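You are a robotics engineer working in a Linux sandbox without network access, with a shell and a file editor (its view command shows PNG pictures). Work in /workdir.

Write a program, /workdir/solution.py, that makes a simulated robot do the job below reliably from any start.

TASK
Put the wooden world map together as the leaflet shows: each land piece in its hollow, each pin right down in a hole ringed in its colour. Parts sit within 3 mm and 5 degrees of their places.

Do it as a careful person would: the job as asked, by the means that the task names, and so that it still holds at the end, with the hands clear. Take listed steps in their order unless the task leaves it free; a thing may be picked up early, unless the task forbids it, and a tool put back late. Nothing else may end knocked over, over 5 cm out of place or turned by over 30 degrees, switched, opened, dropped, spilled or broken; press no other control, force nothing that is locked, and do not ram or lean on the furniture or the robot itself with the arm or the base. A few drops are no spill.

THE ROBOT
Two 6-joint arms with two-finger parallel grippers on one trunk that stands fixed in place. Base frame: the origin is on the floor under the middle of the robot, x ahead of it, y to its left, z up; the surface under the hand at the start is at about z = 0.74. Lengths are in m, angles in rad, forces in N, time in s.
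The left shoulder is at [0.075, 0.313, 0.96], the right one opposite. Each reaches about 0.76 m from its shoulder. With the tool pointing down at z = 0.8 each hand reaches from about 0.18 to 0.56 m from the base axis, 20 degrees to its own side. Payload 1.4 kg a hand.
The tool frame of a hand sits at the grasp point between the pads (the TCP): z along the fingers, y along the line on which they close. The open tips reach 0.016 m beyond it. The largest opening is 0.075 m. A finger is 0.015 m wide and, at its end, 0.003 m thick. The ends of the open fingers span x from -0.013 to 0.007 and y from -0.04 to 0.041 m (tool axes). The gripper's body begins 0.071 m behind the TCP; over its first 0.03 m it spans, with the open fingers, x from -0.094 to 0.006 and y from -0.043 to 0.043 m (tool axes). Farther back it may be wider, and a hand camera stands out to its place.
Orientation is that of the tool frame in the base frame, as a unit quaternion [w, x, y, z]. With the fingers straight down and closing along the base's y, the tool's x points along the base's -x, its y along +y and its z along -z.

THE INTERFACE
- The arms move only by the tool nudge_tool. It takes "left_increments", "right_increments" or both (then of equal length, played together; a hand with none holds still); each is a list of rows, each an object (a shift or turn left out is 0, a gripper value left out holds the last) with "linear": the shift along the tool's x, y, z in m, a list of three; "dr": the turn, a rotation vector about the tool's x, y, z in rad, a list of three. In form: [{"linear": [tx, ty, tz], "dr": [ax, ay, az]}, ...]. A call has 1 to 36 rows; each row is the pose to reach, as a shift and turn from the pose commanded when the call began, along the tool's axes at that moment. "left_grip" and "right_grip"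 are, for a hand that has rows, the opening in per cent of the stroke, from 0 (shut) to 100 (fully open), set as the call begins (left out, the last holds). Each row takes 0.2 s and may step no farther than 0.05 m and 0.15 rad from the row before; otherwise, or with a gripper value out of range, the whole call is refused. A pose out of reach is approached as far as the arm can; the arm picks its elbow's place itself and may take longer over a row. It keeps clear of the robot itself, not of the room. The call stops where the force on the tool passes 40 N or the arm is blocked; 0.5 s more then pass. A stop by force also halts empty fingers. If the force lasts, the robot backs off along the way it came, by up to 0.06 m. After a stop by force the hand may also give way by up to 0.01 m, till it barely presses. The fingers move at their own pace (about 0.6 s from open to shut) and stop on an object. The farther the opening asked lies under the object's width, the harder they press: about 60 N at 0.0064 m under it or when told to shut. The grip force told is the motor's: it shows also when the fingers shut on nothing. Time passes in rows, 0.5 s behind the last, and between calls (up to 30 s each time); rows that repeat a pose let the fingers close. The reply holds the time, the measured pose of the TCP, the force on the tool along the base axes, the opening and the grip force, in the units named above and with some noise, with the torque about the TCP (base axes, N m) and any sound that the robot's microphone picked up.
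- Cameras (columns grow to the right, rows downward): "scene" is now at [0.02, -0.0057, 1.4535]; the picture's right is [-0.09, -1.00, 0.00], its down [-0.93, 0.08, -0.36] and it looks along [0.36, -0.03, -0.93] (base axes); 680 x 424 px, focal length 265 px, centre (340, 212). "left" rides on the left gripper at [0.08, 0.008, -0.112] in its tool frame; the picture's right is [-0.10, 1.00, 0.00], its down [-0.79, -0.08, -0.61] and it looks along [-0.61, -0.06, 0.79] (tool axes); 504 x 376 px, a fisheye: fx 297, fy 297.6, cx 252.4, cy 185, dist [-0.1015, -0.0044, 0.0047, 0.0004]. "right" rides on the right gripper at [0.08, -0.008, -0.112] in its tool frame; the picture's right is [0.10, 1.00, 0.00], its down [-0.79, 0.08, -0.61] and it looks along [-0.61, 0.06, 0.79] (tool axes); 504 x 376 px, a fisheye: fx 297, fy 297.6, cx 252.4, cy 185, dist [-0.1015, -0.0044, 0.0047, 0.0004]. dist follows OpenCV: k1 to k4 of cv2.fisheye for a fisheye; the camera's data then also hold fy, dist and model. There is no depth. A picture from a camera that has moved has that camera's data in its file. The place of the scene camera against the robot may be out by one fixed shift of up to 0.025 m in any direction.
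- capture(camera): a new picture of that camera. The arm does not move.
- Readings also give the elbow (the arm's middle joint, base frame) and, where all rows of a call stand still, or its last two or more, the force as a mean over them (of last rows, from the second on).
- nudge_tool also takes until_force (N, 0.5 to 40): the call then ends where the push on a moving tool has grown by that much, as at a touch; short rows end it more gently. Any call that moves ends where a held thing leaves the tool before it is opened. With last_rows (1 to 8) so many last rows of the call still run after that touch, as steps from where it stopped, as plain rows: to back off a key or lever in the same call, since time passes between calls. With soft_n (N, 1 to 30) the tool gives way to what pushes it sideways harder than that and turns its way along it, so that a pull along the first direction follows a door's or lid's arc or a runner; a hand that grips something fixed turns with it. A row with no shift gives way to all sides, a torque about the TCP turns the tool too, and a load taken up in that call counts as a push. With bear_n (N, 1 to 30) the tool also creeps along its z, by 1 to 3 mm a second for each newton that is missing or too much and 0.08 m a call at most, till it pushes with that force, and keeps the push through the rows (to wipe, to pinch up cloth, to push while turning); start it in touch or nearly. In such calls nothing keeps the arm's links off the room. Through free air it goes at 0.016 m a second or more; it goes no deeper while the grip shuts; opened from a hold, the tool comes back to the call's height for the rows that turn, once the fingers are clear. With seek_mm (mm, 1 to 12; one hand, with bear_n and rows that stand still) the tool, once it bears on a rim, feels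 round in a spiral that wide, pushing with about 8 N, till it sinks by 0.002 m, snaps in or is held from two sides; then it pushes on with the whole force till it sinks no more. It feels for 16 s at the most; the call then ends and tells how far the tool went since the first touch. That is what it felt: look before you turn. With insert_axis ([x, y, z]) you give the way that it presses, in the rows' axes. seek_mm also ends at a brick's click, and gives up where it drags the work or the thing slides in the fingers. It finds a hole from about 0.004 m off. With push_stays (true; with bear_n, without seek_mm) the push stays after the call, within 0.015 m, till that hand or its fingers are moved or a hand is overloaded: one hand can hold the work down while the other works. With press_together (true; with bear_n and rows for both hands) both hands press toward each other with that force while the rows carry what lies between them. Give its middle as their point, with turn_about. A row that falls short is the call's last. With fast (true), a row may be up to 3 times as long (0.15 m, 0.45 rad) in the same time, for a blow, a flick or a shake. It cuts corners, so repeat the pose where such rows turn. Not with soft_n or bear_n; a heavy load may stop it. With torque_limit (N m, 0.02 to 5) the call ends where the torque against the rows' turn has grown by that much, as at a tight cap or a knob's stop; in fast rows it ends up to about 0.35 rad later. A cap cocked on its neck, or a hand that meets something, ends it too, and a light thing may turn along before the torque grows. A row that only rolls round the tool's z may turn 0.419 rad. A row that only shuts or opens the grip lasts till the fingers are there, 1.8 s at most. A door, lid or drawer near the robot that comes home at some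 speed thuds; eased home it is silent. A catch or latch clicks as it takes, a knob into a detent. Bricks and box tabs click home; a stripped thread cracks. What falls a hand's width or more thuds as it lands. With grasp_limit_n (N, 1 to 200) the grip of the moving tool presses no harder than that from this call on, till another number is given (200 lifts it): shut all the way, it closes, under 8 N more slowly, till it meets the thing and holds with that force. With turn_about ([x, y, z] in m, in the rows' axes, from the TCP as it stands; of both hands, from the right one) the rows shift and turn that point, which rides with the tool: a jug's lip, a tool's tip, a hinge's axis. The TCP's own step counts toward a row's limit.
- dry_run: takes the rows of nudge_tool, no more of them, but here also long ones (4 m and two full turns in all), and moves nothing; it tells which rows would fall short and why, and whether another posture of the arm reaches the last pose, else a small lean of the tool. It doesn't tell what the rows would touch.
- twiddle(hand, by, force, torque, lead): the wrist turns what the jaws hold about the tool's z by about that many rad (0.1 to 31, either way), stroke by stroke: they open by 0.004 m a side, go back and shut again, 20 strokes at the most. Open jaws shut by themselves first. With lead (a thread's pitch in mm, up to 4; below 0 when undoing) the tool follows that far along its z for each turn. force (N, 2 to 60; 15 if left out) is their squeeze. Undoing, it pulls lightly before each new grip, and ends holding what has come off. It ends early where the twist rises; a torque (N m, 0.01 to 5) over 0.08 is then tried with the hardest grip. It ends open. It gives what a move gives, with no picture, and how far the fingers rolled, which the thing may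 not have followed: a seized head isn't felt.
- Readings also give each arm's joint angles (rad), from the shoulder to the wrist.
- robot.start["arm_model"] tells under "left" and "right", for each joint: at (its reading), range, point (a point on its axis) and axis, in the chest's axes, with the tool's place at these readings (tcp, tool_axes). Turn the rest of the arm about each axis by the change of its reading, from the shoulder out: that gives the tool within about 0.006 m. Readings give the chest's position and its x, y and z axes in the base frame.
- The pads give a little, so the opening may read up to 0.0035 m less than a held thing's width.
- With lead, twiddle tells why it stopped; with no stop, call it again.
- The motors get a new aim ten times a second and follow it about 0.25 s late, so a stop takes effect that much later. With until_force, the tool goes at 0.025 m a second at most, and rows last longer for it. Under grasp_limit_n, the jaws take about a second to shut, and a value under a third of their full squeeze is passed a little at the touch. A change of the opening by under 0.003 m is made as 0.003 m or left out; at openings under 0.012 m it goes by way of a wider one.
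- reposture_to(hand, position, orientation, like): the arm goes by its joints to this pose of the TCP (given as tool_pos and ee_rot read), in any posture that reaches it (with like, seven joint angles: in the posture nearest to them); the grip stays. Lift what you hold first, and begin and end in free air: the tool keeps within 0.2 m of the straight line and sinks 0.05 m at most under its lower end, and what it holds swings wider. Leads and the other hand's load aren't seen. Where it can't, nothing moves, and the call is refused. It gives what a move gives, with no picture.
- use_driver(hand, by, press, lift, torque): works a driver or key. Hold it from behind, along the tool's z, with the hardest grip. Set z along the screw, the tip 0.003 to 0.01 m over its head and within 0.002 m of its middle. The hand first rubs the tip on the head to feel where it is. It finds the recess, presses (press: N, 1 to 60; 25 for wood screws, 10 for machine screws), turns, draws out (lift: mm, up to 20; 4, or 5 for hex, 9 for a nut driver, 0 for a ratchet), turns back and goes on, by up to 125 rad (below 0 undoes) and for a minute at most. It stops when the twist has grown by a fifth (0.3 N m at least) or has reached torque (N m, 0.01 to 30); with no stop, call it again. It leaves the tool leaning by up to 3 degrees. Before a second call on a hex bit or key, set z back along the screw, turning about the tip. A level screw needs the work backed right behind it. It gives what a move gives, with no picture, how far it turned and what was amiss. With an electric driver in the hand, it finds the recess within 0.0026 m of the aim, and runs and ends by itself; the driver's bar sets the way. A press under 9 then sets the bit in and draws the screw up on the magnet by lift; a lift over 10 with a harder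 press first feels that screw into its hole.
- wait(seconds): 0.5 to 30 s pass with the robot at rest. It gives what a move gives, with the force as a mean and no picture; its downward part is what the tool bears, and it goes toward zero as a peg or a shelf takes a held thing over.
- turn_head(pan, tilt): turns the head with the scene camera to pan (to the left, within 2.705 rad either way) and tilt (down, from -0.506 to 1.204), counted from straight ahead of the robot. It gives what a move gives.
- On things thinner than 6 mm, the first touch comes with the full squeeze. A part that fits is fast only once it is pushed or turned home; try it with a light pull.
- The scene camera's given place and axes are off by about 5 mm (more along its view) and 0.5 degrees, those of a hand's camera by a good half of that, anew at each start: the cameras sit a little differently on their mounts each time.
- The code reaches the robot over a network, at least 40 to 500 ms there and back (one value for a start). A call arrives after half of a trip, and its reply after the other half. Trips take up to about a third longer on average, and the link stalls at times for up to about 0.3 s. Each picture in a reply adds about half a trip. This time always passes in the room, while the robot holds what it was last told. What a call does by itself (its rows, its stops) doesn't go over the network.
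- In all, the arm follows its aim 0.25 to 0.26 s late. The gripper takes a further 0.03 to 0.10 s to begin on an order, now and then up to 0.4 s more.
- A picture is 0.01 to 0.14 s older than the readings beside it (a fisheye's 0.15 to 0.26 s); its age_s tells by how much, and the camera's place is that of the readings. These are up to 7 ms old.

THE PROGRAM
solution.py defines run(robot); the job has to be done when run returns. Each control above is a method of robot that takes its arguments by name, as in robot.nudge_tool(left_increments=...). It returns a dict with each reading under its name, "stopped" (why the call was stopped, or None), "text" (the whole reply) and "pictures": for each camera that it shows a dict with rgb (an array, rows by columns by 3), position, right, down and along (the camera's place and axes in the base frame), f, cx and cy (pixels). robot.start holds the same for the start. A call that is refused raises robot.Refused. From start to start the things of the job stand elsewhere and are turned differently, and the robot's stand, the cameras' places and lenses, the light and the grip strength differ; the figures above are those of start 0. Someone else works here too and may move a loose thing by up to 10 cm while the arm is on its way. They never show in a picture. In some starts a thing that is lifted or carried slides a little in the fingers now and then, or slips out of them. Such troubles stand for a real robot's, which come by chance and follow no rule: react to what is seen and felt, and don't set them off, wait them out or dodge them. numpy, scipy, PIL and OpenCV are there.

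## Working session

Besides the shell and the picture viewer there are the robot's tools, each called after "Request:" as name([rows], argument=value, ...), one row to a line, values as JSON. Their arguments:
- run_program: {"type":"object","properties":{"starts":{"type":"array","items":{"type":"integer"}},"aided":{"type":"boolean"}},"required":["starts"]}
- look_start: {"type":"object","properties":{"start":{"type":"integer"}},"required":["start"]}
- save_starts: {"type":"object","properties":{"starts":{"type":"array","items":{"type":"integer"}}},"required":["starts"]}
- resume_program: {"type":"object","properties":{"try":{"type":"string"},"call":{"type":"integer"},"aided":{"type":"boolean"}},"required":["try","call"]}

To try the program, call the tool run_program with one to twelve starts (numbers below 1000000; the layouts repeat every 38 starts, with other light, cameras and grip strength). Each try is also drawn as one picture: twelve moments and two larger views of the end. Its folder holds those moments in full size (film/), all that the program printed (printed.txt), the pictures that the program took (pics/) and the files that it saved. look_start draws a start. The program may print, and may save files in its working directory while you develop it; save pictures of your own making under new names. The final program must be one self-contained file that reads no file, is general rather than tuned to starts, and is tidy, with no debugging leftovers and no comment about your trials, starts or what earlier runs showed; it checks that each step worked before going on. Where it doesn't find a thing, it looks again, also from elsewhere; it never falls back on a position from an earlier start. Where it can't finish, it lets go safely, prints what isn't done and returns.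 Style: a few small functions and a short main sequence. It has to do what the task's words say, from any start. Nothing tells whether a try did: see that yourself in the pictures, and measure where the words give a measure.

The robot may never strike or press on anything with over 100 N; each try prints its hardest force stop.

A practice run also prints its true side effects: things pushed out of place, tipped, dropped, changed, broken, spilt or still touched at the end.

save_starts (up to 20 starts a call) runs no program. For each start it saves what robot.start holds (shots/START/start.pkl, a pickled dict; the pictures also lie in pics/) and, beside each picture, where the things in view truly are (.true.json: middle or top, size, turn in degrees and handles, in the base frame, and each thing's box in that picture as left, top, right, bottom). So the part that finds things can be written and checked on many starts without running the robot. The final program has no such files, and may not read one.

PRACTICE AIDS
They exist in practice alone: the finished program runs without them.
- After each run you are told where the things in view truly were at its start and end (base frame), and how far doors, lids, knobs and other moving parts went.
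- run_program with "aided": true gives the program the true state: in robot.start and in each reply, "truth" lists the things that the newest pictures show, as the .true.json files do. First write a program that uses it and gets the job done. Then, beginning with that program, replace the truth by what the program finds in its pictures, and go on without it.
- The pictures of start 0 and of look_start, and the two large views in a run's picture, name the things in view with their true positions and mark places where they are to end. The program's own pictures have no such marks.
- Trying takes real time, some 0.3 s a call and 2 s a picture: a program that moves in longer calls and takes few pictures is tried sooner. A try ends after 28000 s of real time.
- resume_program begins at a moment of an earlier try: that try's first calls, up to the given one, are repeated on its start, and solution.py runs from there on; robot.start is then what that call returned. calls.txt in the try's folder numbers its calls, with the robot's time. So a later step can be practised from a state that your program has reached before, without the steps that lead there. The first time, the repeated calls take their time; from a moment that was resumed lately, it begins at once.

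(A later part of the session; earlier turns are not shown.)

```bash
cd /workdir && cat src/e_plan.py src/f_work.py
```

```text
# ---------------------------------------------------------------- planning

MAP_CELL, MAP_CORNER, MAP_SHAPE = 0.002, np.array([-0.4, -1.1]), (750, 1100)
HOVER = 0.055
LEANS = (0.0, 0.15, 0.3, 0.45, 0.6, 0.75, 0.87, -0.2)


def hand_cloud(opening):
    """Points on the hand in the tool frame, each with the gap that it should keep."""
    plate = along(np.array([[0.007, -0.071], [0.007, TIP], [-PAD_HALF, TIP - 0.001], [-0.088, -0.071]]), 0.007, 0, False)[0]
    plate = np.vstack([plate, [[0.007, TIP], [-PAD_HALF, TIP - 0.001]]])
    thickness = np.interp(-plate[:, 1], [-TIP, 0.011, 0.06], [0.003, 0.0075, 0.028])
    parts = [np.column_stack([plate[:, 0], side * (opening / 2 + out * thickness), plate[:, 1]])
             for side in (1, -1) for out in (0, 1)]
    parts.append(np.mgrid[-0.09:0.011:0.025, -0.06:0.061:0.03, -0.1:-0.07:0.028].reshape(3, -1).T)
    parts.append(np.mgrid[0.068:0.1:0.015, -0.022:0.023:0.022, -0.13:-0.097:0.016].reshape(3, -1).T)
    parts += [at_height(0.04 * circle(8)[0] - [0.044, 0], z) for z in (-0.13, -0.18, -0.24)]
    points = np.vstack(parts)
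    return points, 0.035 * np.maximum(norm(points[:, ::2] - [0, TIP]) - 0.01, 0)


def height_map(things):
    heights = np.full(MAP_SHAPE, TABLE, np.float32)
    for thing in things:
        points = apply(thing.pose, thing.cloud)
        np.maximum.at(heights, map_cells(points), points[:, 2])
    base_plate = map_cells(BASE_PLATE[::2])
    heights[slice(*base_plate[0]), slice(*base_plate[1])] = 0.9
    for side in (1, -1):
        cv2.circle(heights, [int(cell) for cell in map_cells(ARM_FOOT * [1, side, 1])[::-1]], int(0.078 / MAP_CELL), 1.02, -1)
    return cv2.dilate(heights, np.ones((3, 3)))


def map_cells(points):
    cells = np.clip(((points[..., :2] - MAP_CORNER) / MAP_CELL + 0.5).astype(int), 0, np.array(MAP_SHAPE) - 1)
    return cells[..., 0], cells[..., 1]


def clearance(heights, tools, cloud):
    points = apply(tools, cloud[0])
    return (points[..., 2] - cloud[1] - heights[map_cells(points)]).min(-1)


def posture_cost(arm, tools, spare=0.04):
    """Small for easy postures, infinite for those that leave a joint less than the given angle to spare."""
    joints = arm.joints_for(tools)
    room = np.minimum(joints - JOINT_LOW, JOINT_HIGH - joints)
    cost = 0.1 * abs(joints[..., 5]) + 0.2 * abs(joints[..., 4]) + 2 * np.maximum(0.25 - room, 0).sum(-1)
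    return np.where(room.min(-1) > spare, cost, np.inf)


def hold_from_above(point, direction, lean, bite):
    """The tool's pose with its pads centred on a point of a part's top and reaching down past it by the bite."""
    attitude = pointing_down(direction, lean)
    pad = filled(np.array([[PAD_HALF, TIP], [-PAD_HALF, TIP], [-0.025, -0.004], [PAD_HALF, -0.004]]), 0.001)
    pad = apply(attitude, np.insert(pad, 1, 0, axis=1))
    top = pad[:, 2].min() + bite
    return shift(*(point - [*pad[pad[:, 2] < top, :2].mean(0), top])) @ attitude


def pinches(outline):
    """For each direction, where the outline has two facing sides to take it by: place, direction, width and cost."""
    border, middle = along(outline, 0.0005, 0)[0], filled(outline).mean(0)
    for direction in np.radians(np.arange(0, 360, 6)):
        axes = turn('z', direction)[:2, :2]
        x, y = ((border - middle) @ axes).T
        found = []
        for offset in np.arange(-0.016, 0.0161, 0.002):
            strips = [y[abs(x - offset - s) < 0.003] for s in (-0.0055, 0, 0.0055)]
            if all(len(strip) for strip in strips):
                high, low = np.array([[strip.max(), strip.min()] for strip in strips]).T
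                slopes = np.array([high[2] - high[0], low[2] - low[0]]) / 0.011
                cost = abs(slopes).max() + 0.5 * abs(slopes[0] - slopes[1]) + 15 * abs(offset)
                cost += 50 * (np.ptp(high) + np.ptp(low))
                found.append((cost, high.max() - low.min(), offset, (high.max() + low.min()) / 2))
        cost, width, *place = min([entry for entry in found if entry[1] < 0.062], default=(np.inf, 0))
        if cost < 1.4:
            yield middle + axes @ place, direction, width, cost


def ways_to_hold(part):
    """The tool's poses in the part's frame, the widths between the pads, and what speaks against each."""
    if isinstance(part, Pin):
        top = np.array([0, 0, HEAD_LENGTH])
        holds = [(hold_from_above(top, 0, lean, 0.011), 2 * abs(lean)) for lean in LEANS if lean < 0.7]
        for lean in np.radians([-90, -75, -60, -50, -45, -40, 40, 45, 50, 75, 90]):
            bite = (0.0046 - PAD_HALF * np.cos(lean)) / abs(np.sin(lean))
            holds.append((shift(z=0.0085) @ pointing_down(0, lean) @ shift(z=bite - TIP), 1 + 1.2 * np.cos(lean)))
        holds = [(pose, 2 * HEAD_RADIUS, cost) for pose, cost in holds]
        lying = shift(z=(HEAD_LENGTH - SHAFT_LENGTH) / 2) @ turn('y', np.pi / 2)
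        holds += [(lying @ turn('z', direction) @ hold_from_above(np.array([aside, 0, HEAD_RADIUS]), 0, lean, 0.0106),
                   HEAD_LENGTH + SHAFT_LENGTH, 2 - 100 * aside + 2 * abs(lean))
                  for direction in (np.pi / 2, -np.pi / 2) for aside in (0, -0.003, -0.005) for lean in LEANS]
    elif part.knob is not None:
        top = np.array([*part.knob, part.thick + KNOB_HEIGHT])
        upright = [(hold_from_above(top, 0, lean, 0.013), lean) for lean in LEANS]
        holds = [(shift(*part.knob) @ turn('z', direction) @ shift(*-part.knob) @ pose, 2 * KNOB_RADIUS, 2 * abs(lean))
                 for direction in np.radians(np.arange(0, 360, 10)) for pose, lean in upright]
    else:
        upright = [(hold_from_above(np.array([0, 0, part.thick]), 0, lean, 0.0075), lean) for lean in LEANS]
        holds = [(shift(*place) @ turn('z', direction) @ pose, width, cost + 2 * abs(lean))
                 for place, direction, width, cost in pinches(part.outline) for pose, lean in upright]
    return [np.array(column) for column in zip(*holds)]


def alike_poses(part, pose):
    """The poses that are as good as the given one: a pin may be turned about its axis."""
    if not isinstance(part, Pin):
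        return pose[None]
    if pose[2, 2] > 0.7:
        return pose @ turn('z', np.radians(np.arange(0, 360, 10)))
    return pose @ turn('z', np.arctan2(pose[2, 1], pose[2, 0]) + np.array([0, np.pi]))


def open_width(width):
    return np.minimum(width + 0.013, STROKE)


def grasp_costs(arm, heights, part, pose, holds, leeway=0.0):
    """For each hold, the cheapest tool pose at a place that is in reach and clear, and its cost."""
    tools = alike_poses(part, pose) @ holds[0][:, None]
    costs = np.maximum(*(posture_cost(arm, shift(z=z) @ tools, 0.04 - 14 * leeway) for z in (0, HOVER)))
    openings = np.ceil(open_width(holds[1]) / 0.002) * 0.002
    for opening in np.unique(openings):
        chosen = np.isfinite(costs) & (openings == opening)[:, None]
        gaps = clearance(heights, tools[chosen], hand_cloud(opening))
        costs[chosen] += np.where(gaps > -leeway, 0, np.inf)
    best = np.arange(len(costs)), costs.argmin(1)
    return tools[best], costs[best]


def first_leg(arms, heights, part, goal, stops):
    """Plans the part's way to its goal, if need be by way of stops where it is put down and taken anew.

    Gives the arm, the tool's pose for the grasp, the width held and the place to go to.
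    """
    holds = part.holds
    own = np.tile(holds[2], len(arms))

    def costs_at(pose):
        return [np.concatenate(x) for x in zip(*(grasp_costs(arm, heights, part, pose, holds) for arm in arms))]

    tools, start = costs_at(part.pose)
    places, costs, onward = [goal], costs_at(goal.pose)[1][None], np.zeros(1)
    if (start + own + costs).min() > 1.8 and np.isfinite(start).any():
        places += stops()
        costs = np.array([costs[0], *(costs_at(place.pose)[1] for place in places[1:])])
        onward = np.append(0, np.full(len(costs) - 1, np.inf))
        for _ in range(3):
            onward[1:] = 1.2 + (costs[1:] + own + (costs + onward[:, None]).min(0)).min(1)
    total = start + own + costs + onward[:, None]
    if not np.isfinite(total).any():
        raise Setback('no way to take the %s to its place' % part.name)
    stop, k = np.unravel_index(total.argmin(), total.shape)
    note('plan', part.name, arms[k // len(holds[0])].name, 'to', places[stop].name, places[stop].pose[:2, 3], 'cost %.2f' % total.min(), 'hold', k % len(holds[0]), 'lean %.2f' % np.arccos(min(1, -tools[k][2, 2])))
    return arms[k // len(holds[0])], tools[k], holds[1][k % len(holds[0])], places[stop]


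def free_path(arm, heights, goal, cloud, margin):
    """Joint poses that lead to the goal, raised and drawn in only as far as obstacles ask for it."""
    ends = np.array([arm.tool_at(arm.aim), goal])
    inward = arm.base[:2, 3] - ends[:, :2, 3]
    inward /= norm(inward)[:, None]
    wanted = min(margin, *clearance(heights, ends, cloud)) - 0.002
    best = -np.inf, None
    for rise, draw in sorted(itertools.product((0, 0.015, 0.03, 0.06, 0.1, 0.16), (0, 0.05, 0.1, 0.16, -0.06)),
                             key=lambda way: way[0] + 1.5 * abs(way[1])):
        lift = np.maximum(ends[:, 2, 3].min() + rise - ends[:, 2, 3], 0)
        corners = np.clip(arm.joints_for(shift(*(draw * inward).T, lift) @ ends), JOINT_LOW, JOINT_HIGH)
        corners = [arm.aim, *corners, arm.joints_for(goal)]
        path = np.vstack([arm.between(a, b, 0.008) for a, b in zip(corners, corners[1:])])
        gap = clearance(heights, arm.tool_at(path), cloud).min()
        if gap > best[0]:
            best = gap, corners[1:]
        if gap > wanted:
            break
    return best[1] if best[0] > min(wanted, 0) else None


def viewpoints(arm, heights, targets, distances, swings, leans, margin):
    """Tool poses from which the hand's camera sees a target just ahead of the fingers, the easiest first."""
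    poses = []
    for target, distance, swing, lean in itertools.product(targets, distances, swings, leans):
        attitude = pointing_down(np.arctan2(*(target[1::-1] - arm.base[1::-1, 3])) + swing, lean)
        poses.append(shift(*target) @ attitude @ shift(*(distance * np.array([0.37, 0, -0.93]) - arm.mount[:3, 3])))
    poses = np.array(poses)
    costs = posture_cost(arm, poses) + np.arccos(np.clip(-poses[:, 2, 2], -1, 1))
    costs[clearance(heights, poses, hand_cloud(STROKE)) < margin] = np.inf
    return poses[np.argsort(costs)[:np.isfinite(costs).sum()]]



# ---------------------------------------------------------------- the workplace

class Workplace:
    """The two arms, and what is known of the things on the table."""

    def __init__(self, robot):
        self.robot = robot
        self.arms = [Arm(robot, 'left', 1), Arm(robot, 'right', -1)]
        self.board, self.holder, self.leaflet = Board(), Slab('pin holder', **HOLDER), Leaflet()
        self.pieces = self.board.pieces
        self.holes = [hole for piece in self.pieces for hole in piece.holes]
        self.pins = [Pin(hole.colour) for hole in self.holes]
        self.unparked, self.head_error, self.head_doubt, self.not_table = list(self.arms), np.eye(4), 0.0, None
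        self.chance = np.random.default_rng(0)
        for part in self.pieces + self.pins:
            part.holds = ways_to_hold(part)

    def things(self, but=False):
        """Everything whose pose is known, but for a thing and what is in it."""
        things = [self.board, self.leaflet, self.holder, *self.pieces, *self.pins]
        return [thing for thing in things if thing.pose is not None and not thing.is_in(but)]

    def time_is_up(self):
        return max(arm.time for arm in self.arms) > TIME_ALLOWED

    def part_in(self, place):
        return next((part for part in self.pieces + self.pins if part.within is place), None)

    def found_loose(self, thing, pose):
        """Notes where a thing lies. The holder looks the same either way round, so it is taken to have turned least."""
        turned_round = thing is self.holder and thing.pose is not None and pose[:2, 0] @ thing.pose[:2, 0] < 0
        thing.put(pose @ turn('z', np.pi * turned_round))

    def free_spots(self, part, toward, room):
        """Spots of bare table with some room round a part, first those on its way toward a point."""
        taken = np.vstack([self.not_table, *(apply(thing.pose, thing.cloud[::7])[:, :2] for thing in self.things(but=part))])
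        spots = np.mgrid[0.22:0.62:0.02, -0.6:0.61:0.02].reshape(2, -1).T
        spots = spots[KDTree(taken).query(spots)[0] > norm(part.cloud).max() + room]
        return spots[np.argsort(norm(spots - part.pose[:2, 3]) + 1.5 * norm(spots - toward[:2]))]

    def stops(self, part, toward):
        """Places where a part can wait on its way: spots of bare table and, for a pin, free holes of the holder."""
        chosen = []
        for spot in self.free_spots(part, toward, 0.025):
            if len(chosen) < 20 and all(norm(spot - other) > 0.055 for other in chosen):
                chosen.append(spot)
        places = [Place('spot on the table', shift(*spot, TABLE + part.thick) @ turn('z', direction) @ part.under_top)
                  for spot in chosen for direction in np.radians(np.arange(0, 360, 45))]
        holes = self.holder.holes if isinstance(part, Pin) and self.holder.pose is not None else []
        return places + [hole for hole in holes if self.part_in(hole) is None]

    # ------------------------------------------------------------ moving about

    def travel(self, arm, goal, opening=None, margin=0.012):
        """Takes an arm to a pose clear of everything, with the other arm out of the way."""
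        self.park(but=arm)
        self.unparked = [arm]
        points, gaps = hand_cloud(max(arm.opening, opening or 0))
        load = self.part_in(arm)
        if load is not None:
            extra = apply(load.offset, load.cloud[::5])
            points, gaps = np.vstack([points, extra]), np.append(gaps, np.zeros(len(extra)))
        corners = free_path(arm, height_map(self.things(but=arm)), goal, (points, gaps), margin)
        if corners is None:
            raise Setback('no free way for the %s arm' % arm.name)
        arm.follow(corners, 0.035 if load is None else 0.025, opening)

    def park(self, but=None):
        for arm in [arm for arm in self.unparked if arm is not but]:
            others, self.unparked = [other for other in self.unparked if other is not arm], []
            try:
                self.travel(arm, arm.tool_at(np.array([1.7 * arm.side, -0.15, 1.9, 1.3, 0, 0])), margin=0.04)
            except Setback:
                self.unparked = others + [arm]
                raise
            self.unparked = others

    def views_of(self, point, count):
        """Up to so many pictures of a point from a hand's camera, each from another side."""
        arms = [arm for arm in self.arms if self.part_in(arm)] or self.arms
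        arm = min(arms, key=lambda arm: norm(arm.base[:2, 3] - point[:2]))
        load = self.part_in(arm)
        for swing in (0, 1.2, -1.2, 0.6, -0.6):
            poses = viewpoints(arm, height_map(self.things(but=arm)), [point], (0.22, 0.26, 0.3), [swing], LEANS, 0.04)
            if len(poses) and count and not self.time_is_up():
                count -= 1
                self.travel(arm, poses[0], None if load else STROKE, margin=0.03)
                yield arm.look()

    # ------------------------------------------------------------ getting the bearings

    def survey(self, pan=0.0):
        """Finds the board, the leaflet and the loose wooden parts roughly, in a picture from the head."""
        self.park()
        self.robot.turn_head(pan=pan, tilt=1.1)
        view = View(self.robot.capture(camera='scene')['pictures']['scene'])
        view.pose, view.grey = self.head_error @ view.pose, view.table_grey()
        seen = find_board(view, self.board, (0.4, 0), 0.3, np.radians(np.arange(0, 360, 4)), 0.01)
        if seen is None:
            raise Setback('the board is not to be seen')
        if self.board.pose is None or norm(apply(seen, self.board.cloud) - apply(self.board.pose, self.board.cloud)).max() > self.head_doubt:
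            self.board.put(levelled(seen))
        correction = self.board.pose @ inv(seen)
        view.pose, self.head_error, self.head_doubt = correction @ view.pose, correction @ self.head_error, 0.015
        self.leaflet.put(find_leaflet(view, self.board))
        plate = Thing('base plate', np.eye(4))
        plate.cloud = at_height(filled(BASE_PLATE, 0.003), 0.86)
        loose = [slab for slab in [*self.pieces, self.holder] if slab.within is None]
        for slab, pose in share_out(view, loose, [plate, self.board, self.leaflet]).items():
            self.found_loose(slab, pose)
        places, colours, _ = view.flatten((0.4, 0), (0.35, 0.8), TABLE, 0.01)
        grey = (norm(view.tints(colours)) < 0.1) & (abs(np.log(colours / view.grey + 0.01).mean(-1) + 0.2) < 0.5)
        covered = view.sample(cv2.dilate(view.hidden_by(self.things()), np.ones((5, 5))), view.project(places)) > 0
        self.not_table = places[~grey & ~covered][:, :2]
        note('survey', [(t.name[:5], t.pose[:2, 3].round(3).tolist()) for t in self.things()])
        return view

    def calibrate(self):
        """Looks at the board from many postures, to learn its place and how far each arm is off its readings."""
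        sightings = []
        for arm in self.arms:
            targets = apply(self.board.pose, np.array([[east, 0, BOARD_TOP] for east in (-0.13, 0, 0.13)]))
            poses = viewpoints(arm, height_map(self.things()), targets, (0.3, 0.23), (0, -0.7, 0.7, -1.4, 1.4),
                               (0.1, -0.15, 0.5), 0.045)
            joints, pictures, greys, visited = arm.joints_for(poses), [], [], [0]
            while len(visited) < 8:
                visited.append(norm((joints[:, None] - joints[visited]) * [1.5, 1.5, 1.5, 1.5, 1.5, 0.6]).min(1).argmax())
            for k in visited[:1] + sorted(visited[1:], key=lambda k: joints[k, 5]):
                self.travel(arm, poses[k], STROKE, margin=0.04)
                view = arm.look()
                pictures.append(view.rgb)
                greys.append(view.table_grey(self.things()))
                seen = find_board(view, self.board, self.board.pose[:2, 3], 0.07,
                                  heading(self.board.pose) + np.radians(np.arange(-9, 10, 3)), 0.08)
                if seen is not None:
                    sightings.append((arm, arm.joints, inv(view.pose) @ seen))
                    self.explain(sightings)
            arm.find_mount(np.mean(pictures, 0))
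            arm.grey = np.exp(np.log(greys).mean(0))
        self.head_doubt = 0.05
        enough = all(sum(sighting[0] is arm for sighting in sightings) >= 5 for arm in self.arms)
        if not enough or self.explain(sightings) > 3:
            raise Setback("the pictures of the board don't agree")

    def explain(self, sightings):
        """Fits the board's place and the arms' slack to the sightings; gives how much is left unexplained."""
        spread = np.tile([0.05] * 6 + [0.015] * 4, 2)
        start = np.concatenate([self.board.pose[:2, 3], [heading(self.board.pose)], *(arm.slack for arm in self.arms)])
        groups = [(arm, *map(np.array, zip(*(sighting[1:] for sighting in sightings if sighting[0] is arm))))
                  for arm in self.arms if any(sighting[0] is arm for sighting in sightings)]

        def misses(values):
            self.board.put(shift(*values[:2], TABLE) @ turn('z', values[2]))
            self.arms[0].slack, self.arms[1].slack = np.split(values[3:], 2)
            ahead = shift(0, -0.05, 0.2)
            off = [to_twist(inv(ahead) @ seen @ inv(self.board.pose) @ arm.tool_at(joints) @ arm.mount @ ahead)
                   for arm, joints, seen in groups]
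            return np.append(np.vstack(off) / ([0.001] * 3 + [0.005] * 3), values[3:] / spread)

        left = misses(least_squares(misses, start, loss='soft_l1', x_scale=0.01).x)
        if len(sightings) > 14: note('explain', np.sqrt(np.mean(left[:-len(spread)] ** 2)))
        return np.sqrt(np.mean(left[:-len(spread)] ** 2))

    # ------------------------------------------------------------ finding things with a hand's camera

    def refresh(self, view, thing, spread=None):
        """Corrects the pose of a thing, and first of what it is in, by a picture; tells whether it was there."""
        if not isinstance(thing, Thing):
            return True
        if not self.refresh(view, thing.within):
            return False
        if isinstance(thing, Place):
            return True
        pose, usual, spans = expectation(thing)
        if isinstance(thing, Pin):
            pose, share = view.fit(thing.edges, pose, spread or usual, spans, foot=not isinstance(thing.within, Place))
            seen = share > 0.3 if thing.within in self.arms else share > 0.55 and view.shows_colour(thing, pose)
        else:
            hide = [part for part in self.things() if part is not thing and (part in self.pins or part.within in self.arms)]
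            pose, share = view.fit(thing.edges, pose, spread or usual, spans, hide, foot=thing.within is None)
            seen = share > 0.55
        note('  refresh %s %.2f' % (thing.name, share), to_twist(inv(thing.pose) @ pose) * 1000, '' if seen else 'UNSEEN')
        if seen:
            thing.put(pose, thing.within)
        return seen

    def check(self, view, part):
        """Measures how a part sits in the place that it was put in; tells whether it is in there."""
        place, is_pin = part.within, isinstance(part, Pin)
        spread = [0.0003, 0.0003, 0.004, 0.005, 0.005, 0.005, 0.5] if is_pin else [0.002, 0.002, 0.003, 0.03, 0.03, 0.03]
        for height in (0, 0.006) if is_pin else (0,):
            part.offset = shift(z=height)
            if self.refresh(view, part, spread):
                off = misfit(part, place.pose)
                note('CHECK', part.name, off.mean(0) * 1000, to_twist(part.offset)[3:] * 1000, 'top %.1f' % (off[:, 2].max() * 1000), truth(part))
                if is_pin or sits_in(part, place) and off[:, 2].max() < 0.0028 and norm(off[:, :2].mean(0)) < 0.0025:
                    self.refresh(view, part)
                    part.put(settled(part), place)
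                    return True
        part.offset = np.eye(4)
        return False

    def recognise(self, view, thing, point):
        """Searches a picture round a point for a thing, wherever and however it may lie there."""
        if thing is self.board:
            seen = find_board(view, thing, point[:2], 0.13, heading(thing.pose) + np.radians(np.arange(-45, 46, 3)), 0.02)
            if seen is not None:
                thing.put(seen)
            return seen is not None
        if isinstance(thing, Pin) and self.holder.pose is not None and norm(self.holder.pose[:2, 3] - point[:2]) < 0.08:
            if self.recognise(view, self.holder, point) and thing.within in self.holder.holes:
                return True
        others = [other for other in self.things(but=thing) if other is not self.leaflet]
        hide = [other for other in [*self.pins, *self.holes] if other.pose is not None and other is not thing]
        pose = find_loose(view, thing, point, height_map(others), hide if isinstance(thing, Pin) else ())
        if pose is None:
            return False
        self.found_loose(thing, pose)
        if thing is self.holder:
            self.count_pins(view)
        return True

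    def count_pins(self, view):
        """Notes which pin stands in which hole of the holder."""
        for hole in self.holder.holes:
            known = self.part_in(hole)
            if view.sample(view.blind, view.project(apply(hole.pose, self.pins[0].cloud))[None]).mean() > 0.3:
                continue
            if known is not None and not view.shows_colour(known, hole.pose):
                known.put(None)
            for pin in self.pins:
                if pin.pose is None and self.part_in(hole) is None and view.shows_colour(pin, hole.pose):
                    pin.put(hole.pose, hole)
        note('pins', [self.part_in(hole) and self.part_in(hole).colour for hole in self.holder.holes])

    def places_to_look(self, thing):
        """Where a thing was last, then where the head sees it, then all over the table; and how many looks each gets."""
        last = None if thing.pose is None else thing.pose[:3, 3]
        if last is not None:
            yield last, 3
        if isinstance(thing, Pin):
            thing.put(None)
        for pan in (0, 0.5, -0.5):
            view = self.survey(pan)
            if isinstance(thing, Pin):
                found = view.matches(thing, (0.45, 0), (0.3, 0.7), TABLE, 8, self.things(but=thing))
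                points = [pose[:3, 3] for score, pose in found if score > 0.1 and in_reach(pose)][:2]
                yield from ((point, 3) for point in points)
                if self.holder.pose is not None:
                    yield self.holder.pose[:3, 3], 2
            elif thing.pose is not None:
                yield thing.pose[:3, 3], 2
        sweep = at_height(np.mgrid[0.24:0.65:0.19, -0.63:0.64:0.18].reshape(2, -1).T, TABLE)
        for point in sweep if last is None else sorted(sweep, key=lambda point: norm(point - last)):
            yield point, 1

    def confirm(self, part):
        """Looks whether a part is still in its place, which may itself have been moved; if not, it counts as loose."""
        if any(self.check(view, part) for view in self.views_of(part.pose[:3, 3], 1)):
            return True
        self.locate(self.board if part.is_in(self.board) else part.within.within)
        if part.pose is not None and any(self.check(view, part) for view in self.views_of(part.pose[:3, 3], 2)):
            return True
        part.put(part.pose)
        return False

    def locate(self, thing):
        """Finds a thing with a hand's camera; tells whether it did."""
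        if isinstance(thing.within, Place) and self.confirm(thing):
            return True
        for point, looks in self.places_to_look(thing):
            if any(self.recognise(view, thing, point) for view in self.views_of(point, looks)):
                return True
        return False
```

```bash
cd /workdir && cat src/g_job.py
```

```text
# ---------------------------------------------------------------- handling the parts

def sight(work, arm, part, tool, spread=None):
    """Looks at a part again; gives the tool's pose for the grasp, moved along. A pin gets lined up by the fingers."""
    before = part.pose
    if not work.refresh(arm.look(), part, spread) or norm(misfit(part, before)[:, :2]).max() > 0.02:
        raise Setback('the %s is no longer where it was' % part.name)
    moved = part.pose @ inv(before) @ tool
    return shift(*(moved - tool)[:3, 3]) @ tool if isinstance(part, Pin) else moved


def descend(arm, tool, within):
    arm.reach(tool, within)
    note('at', to_twist(inv(tool) @ arm.tool) * 1000, force(arm))
    if norm(arm.tool[:3, 3] - tool[:3, 3]) > within + 0.003:
        raise Setback("the fingers of the %s hand don't get down" % arm.name)


def shut_on(arm, part, width):
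    arm.grip(0)
    note('width %.1f %.1f' % (width * 1000, arm.opening * 1000))
    if not (2 * HEAD_RADIUS if isinstance(part, Pin) else width) - 0.005 < arm.opening < width + 0.003:
        arm.grip(open_width(width))
        raise Setback('the fingers missed the %s' % part.name)


def grasp(work, arm, part, tool, width):
    """Shuts the fingers on a part, guided by the hand's camera."""
    tool = sight(work, arm, part, tool)
    descend(arm, shift(z=0.022) @ tool, 0.0045)
    descend(arm, sight(work, arm, part, tool), 0.0013)
    shut_on(arm, part, width)
    work.refresh(arm.look(), part)


def grasp_lying(work, arm, pin, tool, width):
    """Shuts the fingers on a lying pin. They first feel for the ground, whose height tells how far off the pin lies."""
    hold = inv(pin.pose) @ tool
    tool = sight(work, arm, pin, tool)
    arm.go(arm.joints_for(shift(z=(0.025, 0.008, -0.012)) @ tool), 0.01)
    arm.play([arm.joints] * 2)
    felt = shift(z=(arm.tool - tool)[2, 3] + 0.0014)
    note('felt %.1f' % (felt[2, 3] * 1000))
    pin.put(felt @ pin.pose)
    arm.rise(HOVER)
    tool = sight(work, arm, pin, felt @ tool, [0.0001, 0.01, 0.01, 0.15, 0.002, 0.002, 3])
    descend(arm, shift(z=0.018) @ tool, 0.0045)
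    descend(arm, tool, 0.0013)
    shut_on(arm, pin, width)
    pin.put(shift(*(tool - arm.tool)[:3, 3]) @ arm.tool @ inv(hold))


def pose_for(work, arm, part, place):
    """The part's pose in a place, relative to that, which suits the way it is held."""
    holds, heights = (inv(part.offset)[None], np.array([arm.opening])), height_map(work.things(but=arm))
    for leeway in (0, 0.002, 0.004):
        tools, costs = grasp_costs(arm, heights, part, place.pose, holds, leeway)
        if np.isfinite(costs[0]):
            return inv(place.pose) @ tools[0] @ part.offset
    raise Setback("the %s can't be put into the %s as it is held" % (part.name, place.name))


def compare(work, arm, part, place):
    """Measures the held part and its place in one picture; tells whether the place is still there."""
    view = arm.look()
    seen = work.refresh(view, part) or isinstance(part, Pin) or work.refresh(view, part, [0.006] * 3 + [0.2] * 3)
    if arm.opening < 0.005 or not seen:
        raise Setback('the %s has slipped in the fingers' % part.name)
    return work.refresh(view, place)


def hover(work, arm, part, place):
    """Brings the held part over its place; gives the pose that it is to have in there."""
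    for _ in range(3):
        seat = pose_for(work, arm, part, place)
        work.travel(arm, shift(z=place.depth + 0.02) @ place.pose @ seat @ inv(part.offset))
        if compare(work, arm, part, place):
            return seat
        if not (work.confirm if place in work.holes else work.locate)(place.within):
            break
    raise Setback('the %s is not to be seen' % place.name)


def lower(arm, part, target, heights):
    arm.go(arm.joints_for(shift(z=heights) @ target @ inv(part.offset)), 0.004)


def measure(work, arm, part, place, seat):
    """How far the held part is from its seat, along the base's axes."""
    if not compare(work, arm, part, place):
        raise Setback('the %s is no longer where it was' % place.name)
    note('INSERT', part.name, misfit(part, place.pose @ seat).mean(0) * 1000, to_twist(inv(place.pose @ seat) @ part.pose)[3:] * 1000, force(arm), truth(part))
    return misfit(part, place.pose @ seat).mean(0)


def past_rim(arm, piece, off):
    """Whether a piece that is so far off its seat is in its hollow. A picture tells least along the line of sight."""
    ray = (piece.pose - arm.tool @ arm.mount)[:3, 3]
    return norm(off - 0.6 * ray * (off @ ray) / (ray @ ray)) < 0.002 and off[2] < HOLLOW_DEPTH - 0.0012


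def insert(work, arm, part, place, seat):
    """Lowers the held part into its place. After a landing on the rim it is lifted and aimed anew, ever farther aside."""
    target = place.pose @ seat
    lower(arm, part, target, [place.depth + 0.003])
    off = measure(work, arm, part, place, seat)
    for attempt in range(14):
        aside = 0.14 * place.depth * np.sqrt(max(attempt - 1, 0)) * circle(13)[0][5 * attempt % 13]
        yaw = heading(inv(place.pose @ seat) @ part.pose)
        target = shift(*0.8 * (aside - off[:2])) @ target @ turn('z', -0.8 * yaw)
        lower(arm, part, target, (place.depth + 0.008, place.depth - 0.001, -0.008))
        off = measure(work, arm, part, place, seat)
        if isinstance(part, Slab):
            if past_rim(arm, part, off):
                return
        elif place.colour is None:
            if off[2] < place.depth / 2:
                return
        elif off[2] < place.depth + min(0.0006 * attempt - 0.0024, 0) and norm(off[:2]) < 0.007:
            arm.push(part.pose[:3, 3], off[2], PIN_PUSH)
            if measure(work, arm, part, place, seat)[2] < max(off[2] - 0.002, place.depth / 2):
                return
    raise Setback("the %s doesn't go into the %s" % (part.name, place.name))


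def let_go(arm, part, place=None):
    arm.play([arm.joints] * 2)
    part.put(part.pose, place)
    arm.grip(open_width(arm.opening))
    arm.rise(HOVER)


def move(work, part, goal):
    """Takes a part one leg toward its goal, or pushes it home if it stands proud in there."""
    arm, tool, width, place = first_leg(work.arms, height_map(work.things(but=part)), part, goal,
                                        lambda: work.stops(part, goal.pose[:3, 3]))
    work.travel(arm, shift(z=HOVER) @ tool, open_width(width))
    (grasp_lying if isinstance(part, Pin) and part.within is None else grasp)(work, arm, part, tool, width)
    if part.within is place:
        arm.push(part.pose[:3, 3], part.offset[2, 3], 1.15 * PIN_PUSH)
    else:
        part.put(part.pose, arm)
        arm.rise(0.04)
        seat = hover(work, arm, part, place)
        if not place.depth:
            lower(arm, part, place.pose @ seat, (0.006, -0.012))
            return let_go(arm, part)
        insert(work, arm, part, place, seat)
    let_go(arm, part, place)
    if not (work.check(arm.look(), part) or work.confirm(part)):
        raise Setback("the %s doesn't sit right in the %s" % (part.name, place.name))


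def put_aside(work, arm, part):
    """Sets a part down, as it is held, on a free spot of the table in easy reach."""
    spots = work.free_spots(part, np.array([0.4, 0.4 * arm.side]), 0.04)
    down = shift(*spots.T, TABLE - apply(part.pose, part.cloud)[:, 2].min())[:, None]
    tools = (down @ turn('z', [0, 0.8, -0.8, 1.6, -1.6]) @ shift(*-part.pose[:2, 3]) @ arm.tool).reshape(-1, 4, 4)
    tools = tools[np.isfinite(posture_cost(arm, tools))]
    tools = tools[clearance(height_map(work.things(but=arm)), tools, hand_cloud(open_width(arm.opening))) > -0.006]
    if not len(tools):
        raise Setback('there is no room to put the %s down' % part.name)
    work.travel(arm, shift(z=0.04) @ tools[0])
    arm.go([arm.joints_for(shift(z=-0.01) @ tools[0])], 0.005)
    let_go(arm, part)


def free_hands(work):
    """After a setback: lifts the hands clear, and puts down what they still hold."""
    for arm in list(work.unparked):
        arm.rise(max(TABLE + 0.1 - arm.tool[2, 3], 0))
        part = work.part_in(arm)
        if part is not None and arm.opening > 0.005:
            put_aside(work, arm, part)
        elif part is not None:
            part.put(levelled(part.pose, TABLE + part.thick) @ part.under_top)


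def bring(work, part, goal):
    """Takes a part to its goal. After a setback it is looked for and taken up anew, maybe with another hold."""
    troubled = False
    for _ in range(8):
        try:
            if troubled or any(work.part_in(arm) for arm in work.arms):
                free_hands(work)
            if work.time_is_up() or not goal.is_in(work.board):
                return
            if (troubled or part.within is None) and not work.locate(part):
                return
            if not sits_in(part, goal):
                move(work, part, goal)
            if sits_in(part, goal):
                return
            troubled = False
        except Setback as setback:
            note('SETBACK', setback)
            part.holds[2] += work.chance.uniform(0, 0.7, len(part.holds[2]))
            troubled = True


# ---------------------------------------------------------------- the job

def get_bearings(work):
    for pan in (0, 0.3, -0.3):
        try:
            work.survey(pan)
            work.calibrate()
            work.survey()
            work.locate(work.holder)
            for pin in work.pins:
                if pin.pose is None:
                    work.locate(pin)
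            return True
        except Setback as setback:
            print('Looking again:', setback)
    return False


def place_pieces(work):
    for piece in work.pieces:
        if piece.within is not piece.hollow:
            bring(work, piece, piece.hollow)


def place_pins(work):
    """Fills the holes farthest from the holder first, while no pins stand in the way of the leaning hand."""
    holes = [hole for hole in work.holes if hole.is_in(work.board)]
    source = work.board if work.holder.pose is None else work.holder
    done = []
    for hole in sorted(holes, key=lambda hole: -norm(hole.pose[:2, 3] - source.pose[:2, 3])):
        pins = [pin for pin in work.pins if pin.colour == hole.colour and pin.within not in done]
        pin = min(pins, key=lambda pin: (pin.within is not hole, pin.within in work.holes, pin.pose is None))
        if work.part_in(hole) in (None, pin) and not sits_in(pin, hole):
            bring(work, pin, hole)
        if not hole.is_in(work.board):
            return
        done.append(hole)


def inspect(work):
    """Looks at every piece and its pins once more; what doesn't sit right counts as loose again."""
    for piece in work.pieces:
        if piece.within is piece.hollow:
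            parts = [piece] + [pin for pin in work.pins if pin.is_in(piece)]
            for view in work.views_of(piece.pose[:3, 3], 1):
                parts = [part for part in parts if not work.check(view, part)]
            for part in parts:
                if part.is_in(work.board):
                    work.confirm(part)


def undone(work):
    loose = [piece.name for piece in work.pieces if piece.within is not piece.hollow]
    return loose + ['the %s pin of %s' % (hole.colour, hole.within.name) for hole in work.holes
                    if not any(sits_in(pin, hole) for pin in work.pins)]


def run(robot):
    work = Workplace(robot)
    for _ in range(4 if get_bearings(work) else 0):
        with contextlib.suppress(Setback):
            place_pieces(work)
            place_pins(work)
            free_hands(work)
            inspect(work)
            if not undone(work):
                break
    with contextlib.suppress(Setback):
        work.park()
    print('Not done: ' + ', '.join(undone(work)) if undone(work) else 'The map is complete.')
```

```bash
cd /workdir && ls runs | tail -20; cat tools/sb.sh; bash tools/sb.sh 018 | cut -c1-220; cat tools/lib.py tools/shim.py tools/build.py
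```

```text
013_start1
014_start1
014_start2
015_start1
015_start2
015_start3
015_start4
016_start1
017_start1
017_start2
017_start20
017_start3
017_start7
017_start8
018_start20
018_start22
018_start26
018_start34
018_start7
018_start9
for d in /workdir/runs/$1*; do echo "== $(basename $d)"; grep -n "SETBACK\|Traceback\|Error\|STOPPED\|SOUND\|Looking again\|REFUSED" $d/printed.txt | grep -v "row 36" | cut -c1-170; done
== 018_start20
419:   [361 p137 t664] SETBACK the fingers of the left hand don't get down
== 018_start22
184:   [183 p77 t418] SETBACK the Australia doesn't go into the hollow
446:   [384 p146 t820] SETBACK the hole in Africa is no longer where it was
476:   [412 p152 t887] SETBACK the hole in Africa is no longer where it was
502:   [435 p157 t948] SETBACK the hole in Africa is no longer where it was
526:   [457] STOPPED stopped in row 4 (left hand): the held thing left the tool; the commanded pose is now the measured one
527:   [457 p161 t1006] SETBACK the left arm stopped: stopped in row 4 (left hand): the held thing left the tool; the commanded pose is now the measured one
580:   [503 p172 t1107] SETBACK the hole in Africa is no longer where it was
== 018_start26
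60:   [83 p36 t191] SETBACK the Greenland doesn't sit right in the hollow
94:   [117 p49 t238] SETBACK the Greenland doesn't sit right in the hollow
125:   [147 p61 t278] SETBACK the Greenland doesn't sit right in the hollow
156:   [179 p73 t322] SETBACK the Greenland doesn't sit right in the hollow
190:   [213 p86 t368] SETBACK the Greenland doesn't sit right in the hollow
248:   [259 p106 t441] SETBACK the Greenland doesn't go into the hollow
== 018_start34
523:   [378 p139 t725] SETBACK the yellow pin is no longer where it was
== 018_start7
346:   [290 p114 t565] SETBACK no way to take the yellow pin to its place
365:   [293 p115 t569] SETBACK no way to take the yellow pin to its place
384:   [296 p116 t573] SETBACK no way to take the yellow pin to its place
403:   [299 p117 t577] SETBACK no way to take the yellow pin to its place
421:   [302 p118 t581] SETBACK no way to take the yellow pin to its place
440:   [305 p119 t585] SETBACK no way to take the yellow pin to its place
== 018_start9
127:   [144 p58 t328] SETBACK the Europe is no longer where it was
268:   [258 p101 t559] SETBACK the hole in Asia is no longer where it was
471:   [340 p129 t764] SETBACK the green pin is no longer where it was
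612:   [383 p148 t876] SETBACK the green pin is no longer where it was
684:   [407 p158 t939] SETBACK the green pin is no longer where it was
756:   [431 p168 t1001] SETBACK the green pin is no longer where it was
import glob,pickle,sys,json
for _f in sorted(glob.glob('/workdir/src/[a-z]_*.py')): exec(compile(open(_f).read(),_f,'exec'))
np.set_printoptions(precision=2, suppress=True, linewidth=220)
def note(*a): print('   ',*a)
def load_pic(png):
    d=json.load(open(png[:-4]+'.json')); d['rgb']=cv2.imread(png)[...,::-1].copy(); return d
def truth_of(start):
    out={}
    for f in glob.glob(f'/workdir/shots/{start%38}/pics/*.true.json'):
        d=json.load(open(f))
        for t in [v for v in d.values() if isinstance(v,list)][0]: out[(t['name'],tuple(t['centre']))]=t
    return list(out.values())
NAMES={'Greenland':'greenland piece','South America':'south america piece','North America':'north america piece','Australia':'australia piece','Europe':'europe piece','Africa':'africa piece','Asia':'asia piece','board':'map board'}
def tpose(t): return shift(t['centre'][0],t['centre'][1],t['foot_top_z'][0])@turn('z',np.radians(t['yaw']))
def tw(a,b): return to_twist(inv(a)@b)*1000
class _R: pass
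def pics_of(run): return sorted(glob.glob(f'/workdir/runs/{run}/pics/*.png'),key=lambda f:(int(f.split('/')[-1].split('_')[0]),f))
def truth(p): return ''
def moments(run,calls=None):
    """yields (call, work, view, truth list, arm) for each picture of a run, with the state as it was when it was taken"""
    start,log=pickle.load(open(f'/workdir/runs/{run}/log.pkl','rb')); states=pickle.load(open(f'/workdir/runs/{run}/states.pkl','rb'))
    r=_R(); r.start=start; w=Workplace(r); caps=[i for i,e in enumerate(log) if e[0]=='capture']; fs=pics_of(run)[-len(caps):]
    things,places=[w.board,w.holder,w.leaflet,*w.pieces,*w.pins],[*(p.hollow for p in w.pieces),*w.holes,*w.holder.holes,*w.arms,None]
    for i,f in zip(caps,fs):
        if i+1 not in states or calls is not None and i+1 not in calls: continue
        st=states[i+1]; cam=log[i][1]['camera']
        for t,(o,k) in zip(things,st['things']): t.offset,t.within=o,places[k]
        for a,d in zip(w.arms,st['arms']): vars(a).update(d)
        vars(w).update(st['work']); pic=dict(log[i][2]['pictures'][cam],rgb=cv2.imread(f)[...,::-1].copy())
        if cam=='scene':
            v=View(pic); v.pose,v.grey=w.head_error@v.pose,v.table_grey(); a=None
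        else:
            a=w.arms[cam=='right']; v=View(pic,a.tool@a.mount); v.cover_hand(a.tool,a.opening); v.grey=a.grey
        yield i+1,w,v,log[i][2].get('truth') or [],a
def draw(v,things,box=None,sc=5,**k):
    im=cv2.resize((255*(v.rgb/255.)**0.8).clip(0,255).astype('uint8')[...,::-1],None,fx=sc,fy=sc,interpolation=cv2.INTER_CUBIC)
    for t,pose in things:
        P=v.project(apply(pose,t.edges(apply(inv(pose),v.pose[None,:3,3])[0],**k)[:,:3]))
        for p,b in zip(P,v.sample(v.blind,P[None])[0]): cv2.circle(im,tuple(int(c) for c in (p+.5)*sc),1,(255,0,255) if b else (0,255,0),-1)
        if isinstance(t,Pin): cv2.circle(im,tuple(int(c) for c in (v.project(apply(pose,t.marks))[0]+.5)*sc),3,(255,255,0),1)
    if box:
        c=np.int32(np.clip(P.mean(0),box,np.array(v.rgb.shape[1::-1])-box)); im=im[(c[1]-box)*sc:(c[1]+box)*sc,(c[0]-box)*sc:(c[0]+box)*sc]
    return im

# ================================================================ development shim
import pickle as _pickle, traceback as _traceback, time as _time
np.set_printoptions(precision=2, suppress=True, linewidth=220)
_run, _bring, _get_bearings = run, bring, get_bearings
class _Stop(BaseException): pass
class _Recorder:
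    def __init__(s, robot):
        s.r = robot; s.start = robot.start; s.Refused = robot.Refused; s.log = []; s.truth = {}; s.last = robot.start
        s.npic = len(robot.start.get('pictures', {})); s.states = {}; s.setbacks = 0
        if RESUME: s.start = dict(robot.start, pictures={c: dict(p, rgb=np.zeros((376, 504, 3), np.uint8)) for c, p in RESUME['cameras'].items()})
    def __getattr__(s, name):
        def call(**k):
            if len(s.log) >= MAX_CALLS or s.setbacks >= MAX_SETBACKS: raise _Stop()
            try: out = getattr(s.r, name)(**k)
            except s.Refused as e:
                s.log.append((name, dict(k), str(e))); print('REFUSED', name, e); raise
            rec = dict(out); rec.pop('text', 0); rec['pictures'] = {c: {a: b for a, b in p.items() if a != 'rgb'} for c, p in out.get('pictures', {}).items()}
            s.log.append((name, _pickle.loads(_pickle.dumps(k)), rec)); s.npic += len(rec['pictures'])
            if 'left_tool_pos' in out: s.last = out
            if out.get('truth'): s.truth = out['truth']
            if out.get('stopped'): print('   [%d] STOPPED' % len(s.log), out['stopped'])
            for line in out.get('text', '').splitlines():
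                if 'sound' in line or 'heard' in line: print('   [%d] SOUND' % len(s.log), line)
            if name == 'capture' and WORK: s.states[len(s.log)] = snapshot(WORK[0])
            return out
        return call
REC, WORK = None, []
def _everything(w): return [w.board, w.holder, w.leaflet, *w.pieces, *w.pins], [*(p.hollow for p in w.pieces), *w.holes, *w.holder.holes, *w.arms, None]
def snapshot(w):
    things, places = _everything(w)
    return dict(things=[(t.offset, places.index(t.within)) for t in things], arms=[{k: v for k, v in vars(a).items() if k != 'robot'} for a in w.arms],
                work=dict(head_error=w.head_error, head_doubt=w.head_doubt, not_table=w.not_table), unparked=[w.arms.index(a) for a in w.unparked],
                cameras={c: {a: b for a, b in p.items() if a != 'rgb'} for c, p in REC.start['pictures'].items()})
def restore(w, state):
    things, places = _everything(w)
    for t, (offset, k) in zip(things, state['things']): t.offset, t.within = offset, places[k]
    for a, d in zip(w.arms, state['arms']): vars(a).update(d)
    vars(w).update(state['work']); w.unparked = [w.arms[k] for k in state['unparked']]
def get_bearings(work):
    WORK[:] = [work]
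    if not RESUME: return _get_bearings(work)
    restore(work, RESUME); return True
def bring(work, part, goal):
    REC.states[len(REC.log)] = snapshot(work); note('BRING', part.name, goal.name, 'cpu %.0f' % _time.process_time())
    return _bring(work, part, goal)
def note(*a):
    REC.setbacks += a[0] == 'SETBACK'
    print('   [%d p%d t%.0f]' % (len(REC.log), REC.npic - 1, REC.last['time_s']), *a)
def force(arm): return np.array(REC.last[arm.name + '_ft_force'])
def truth(part):
    T = REC.truth if isinstance(REC.truth, list) else [t for v in REC.truth.values() for t in v]
    key = part.name.lower().replace(' pin', ' map pin')
    T = [t for t in T if t['name'].startswith(key)]
    if not T or part.pose is None: return ''
    t = min(T, key=lambda t: norm(np.array(t['centre']) - part.pose[:3, 3]))
    return 'T%s %s t%s' % (t['centre'][:2], t['foot_top_z'], t['tilt'])
def run(robot):
    global REC
    REC = _Recorder(robot); t0 = _time.time()
    try: _run(REC)
    except _Stop: print('BUDGET USED UP')
    except Exception: print(_traceback.format_exc())
    if 'REPLAY' not in globals():
        _pickle.dump((REC.start, REC.log), open('log.pkl', 'wb')); _pickle.dump(REC.states, open('states.pkl', 'wb'))
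    print(' ' * 2600 + '\nreal %.0f s, cpu %.0f s, setbacks %d' % (_time.time() - t0, _time.process_time(), REC.setbacks), 'undone', WORK and undone(WORK[0]))
import sys,glob,re,argparse,pickle,base64
p=argparse.ArgumentParser(); p.add_argument('exp',nargs='*'); p.add_argument('--final',action='store_true'); p.add_argument('--resume',nargs=2)
p.add_argument('--calls',type=int,default=750); p.add_argument('--setbacks',type=int,default=8); A=p.parse_args()
s=''.join(open(f).read() for f in sorted(glob.glob('/workdir/src/[a-z]_*.py')))
if A.final:
    s=''.join(l for l in s.splitlines(True) if not re.search(r'(^\s*|: )note\(',l))
else:
    for a in A.exp: s+='\n'+open(a).read()
    s+='\nMAX_CALLS, MAX_SETBACKS, RESUME = %d, %d, None\n'%(A.calls,A.setbacks)
    if A.resume:
        st=pickle.load(open(glob.glob(f'/workdir/runs/{A.resume[0]}*')[0]+'/states.pkl','rb'))[int(A.resume[1])]
        s+='import pickle, base64\nRESUME = pickle.loads(base64.b64decode(%r))\n'%base64.b64encode(pickle.dumps(st))
    s+=open('/workdir/tools/shim.py').read()
compile(s,'solution.py','exec')
open('/workdir/solution.py','w').write(s.rstrip('\n')+'\n'); print(len(s.splitlines()),'lines')
```

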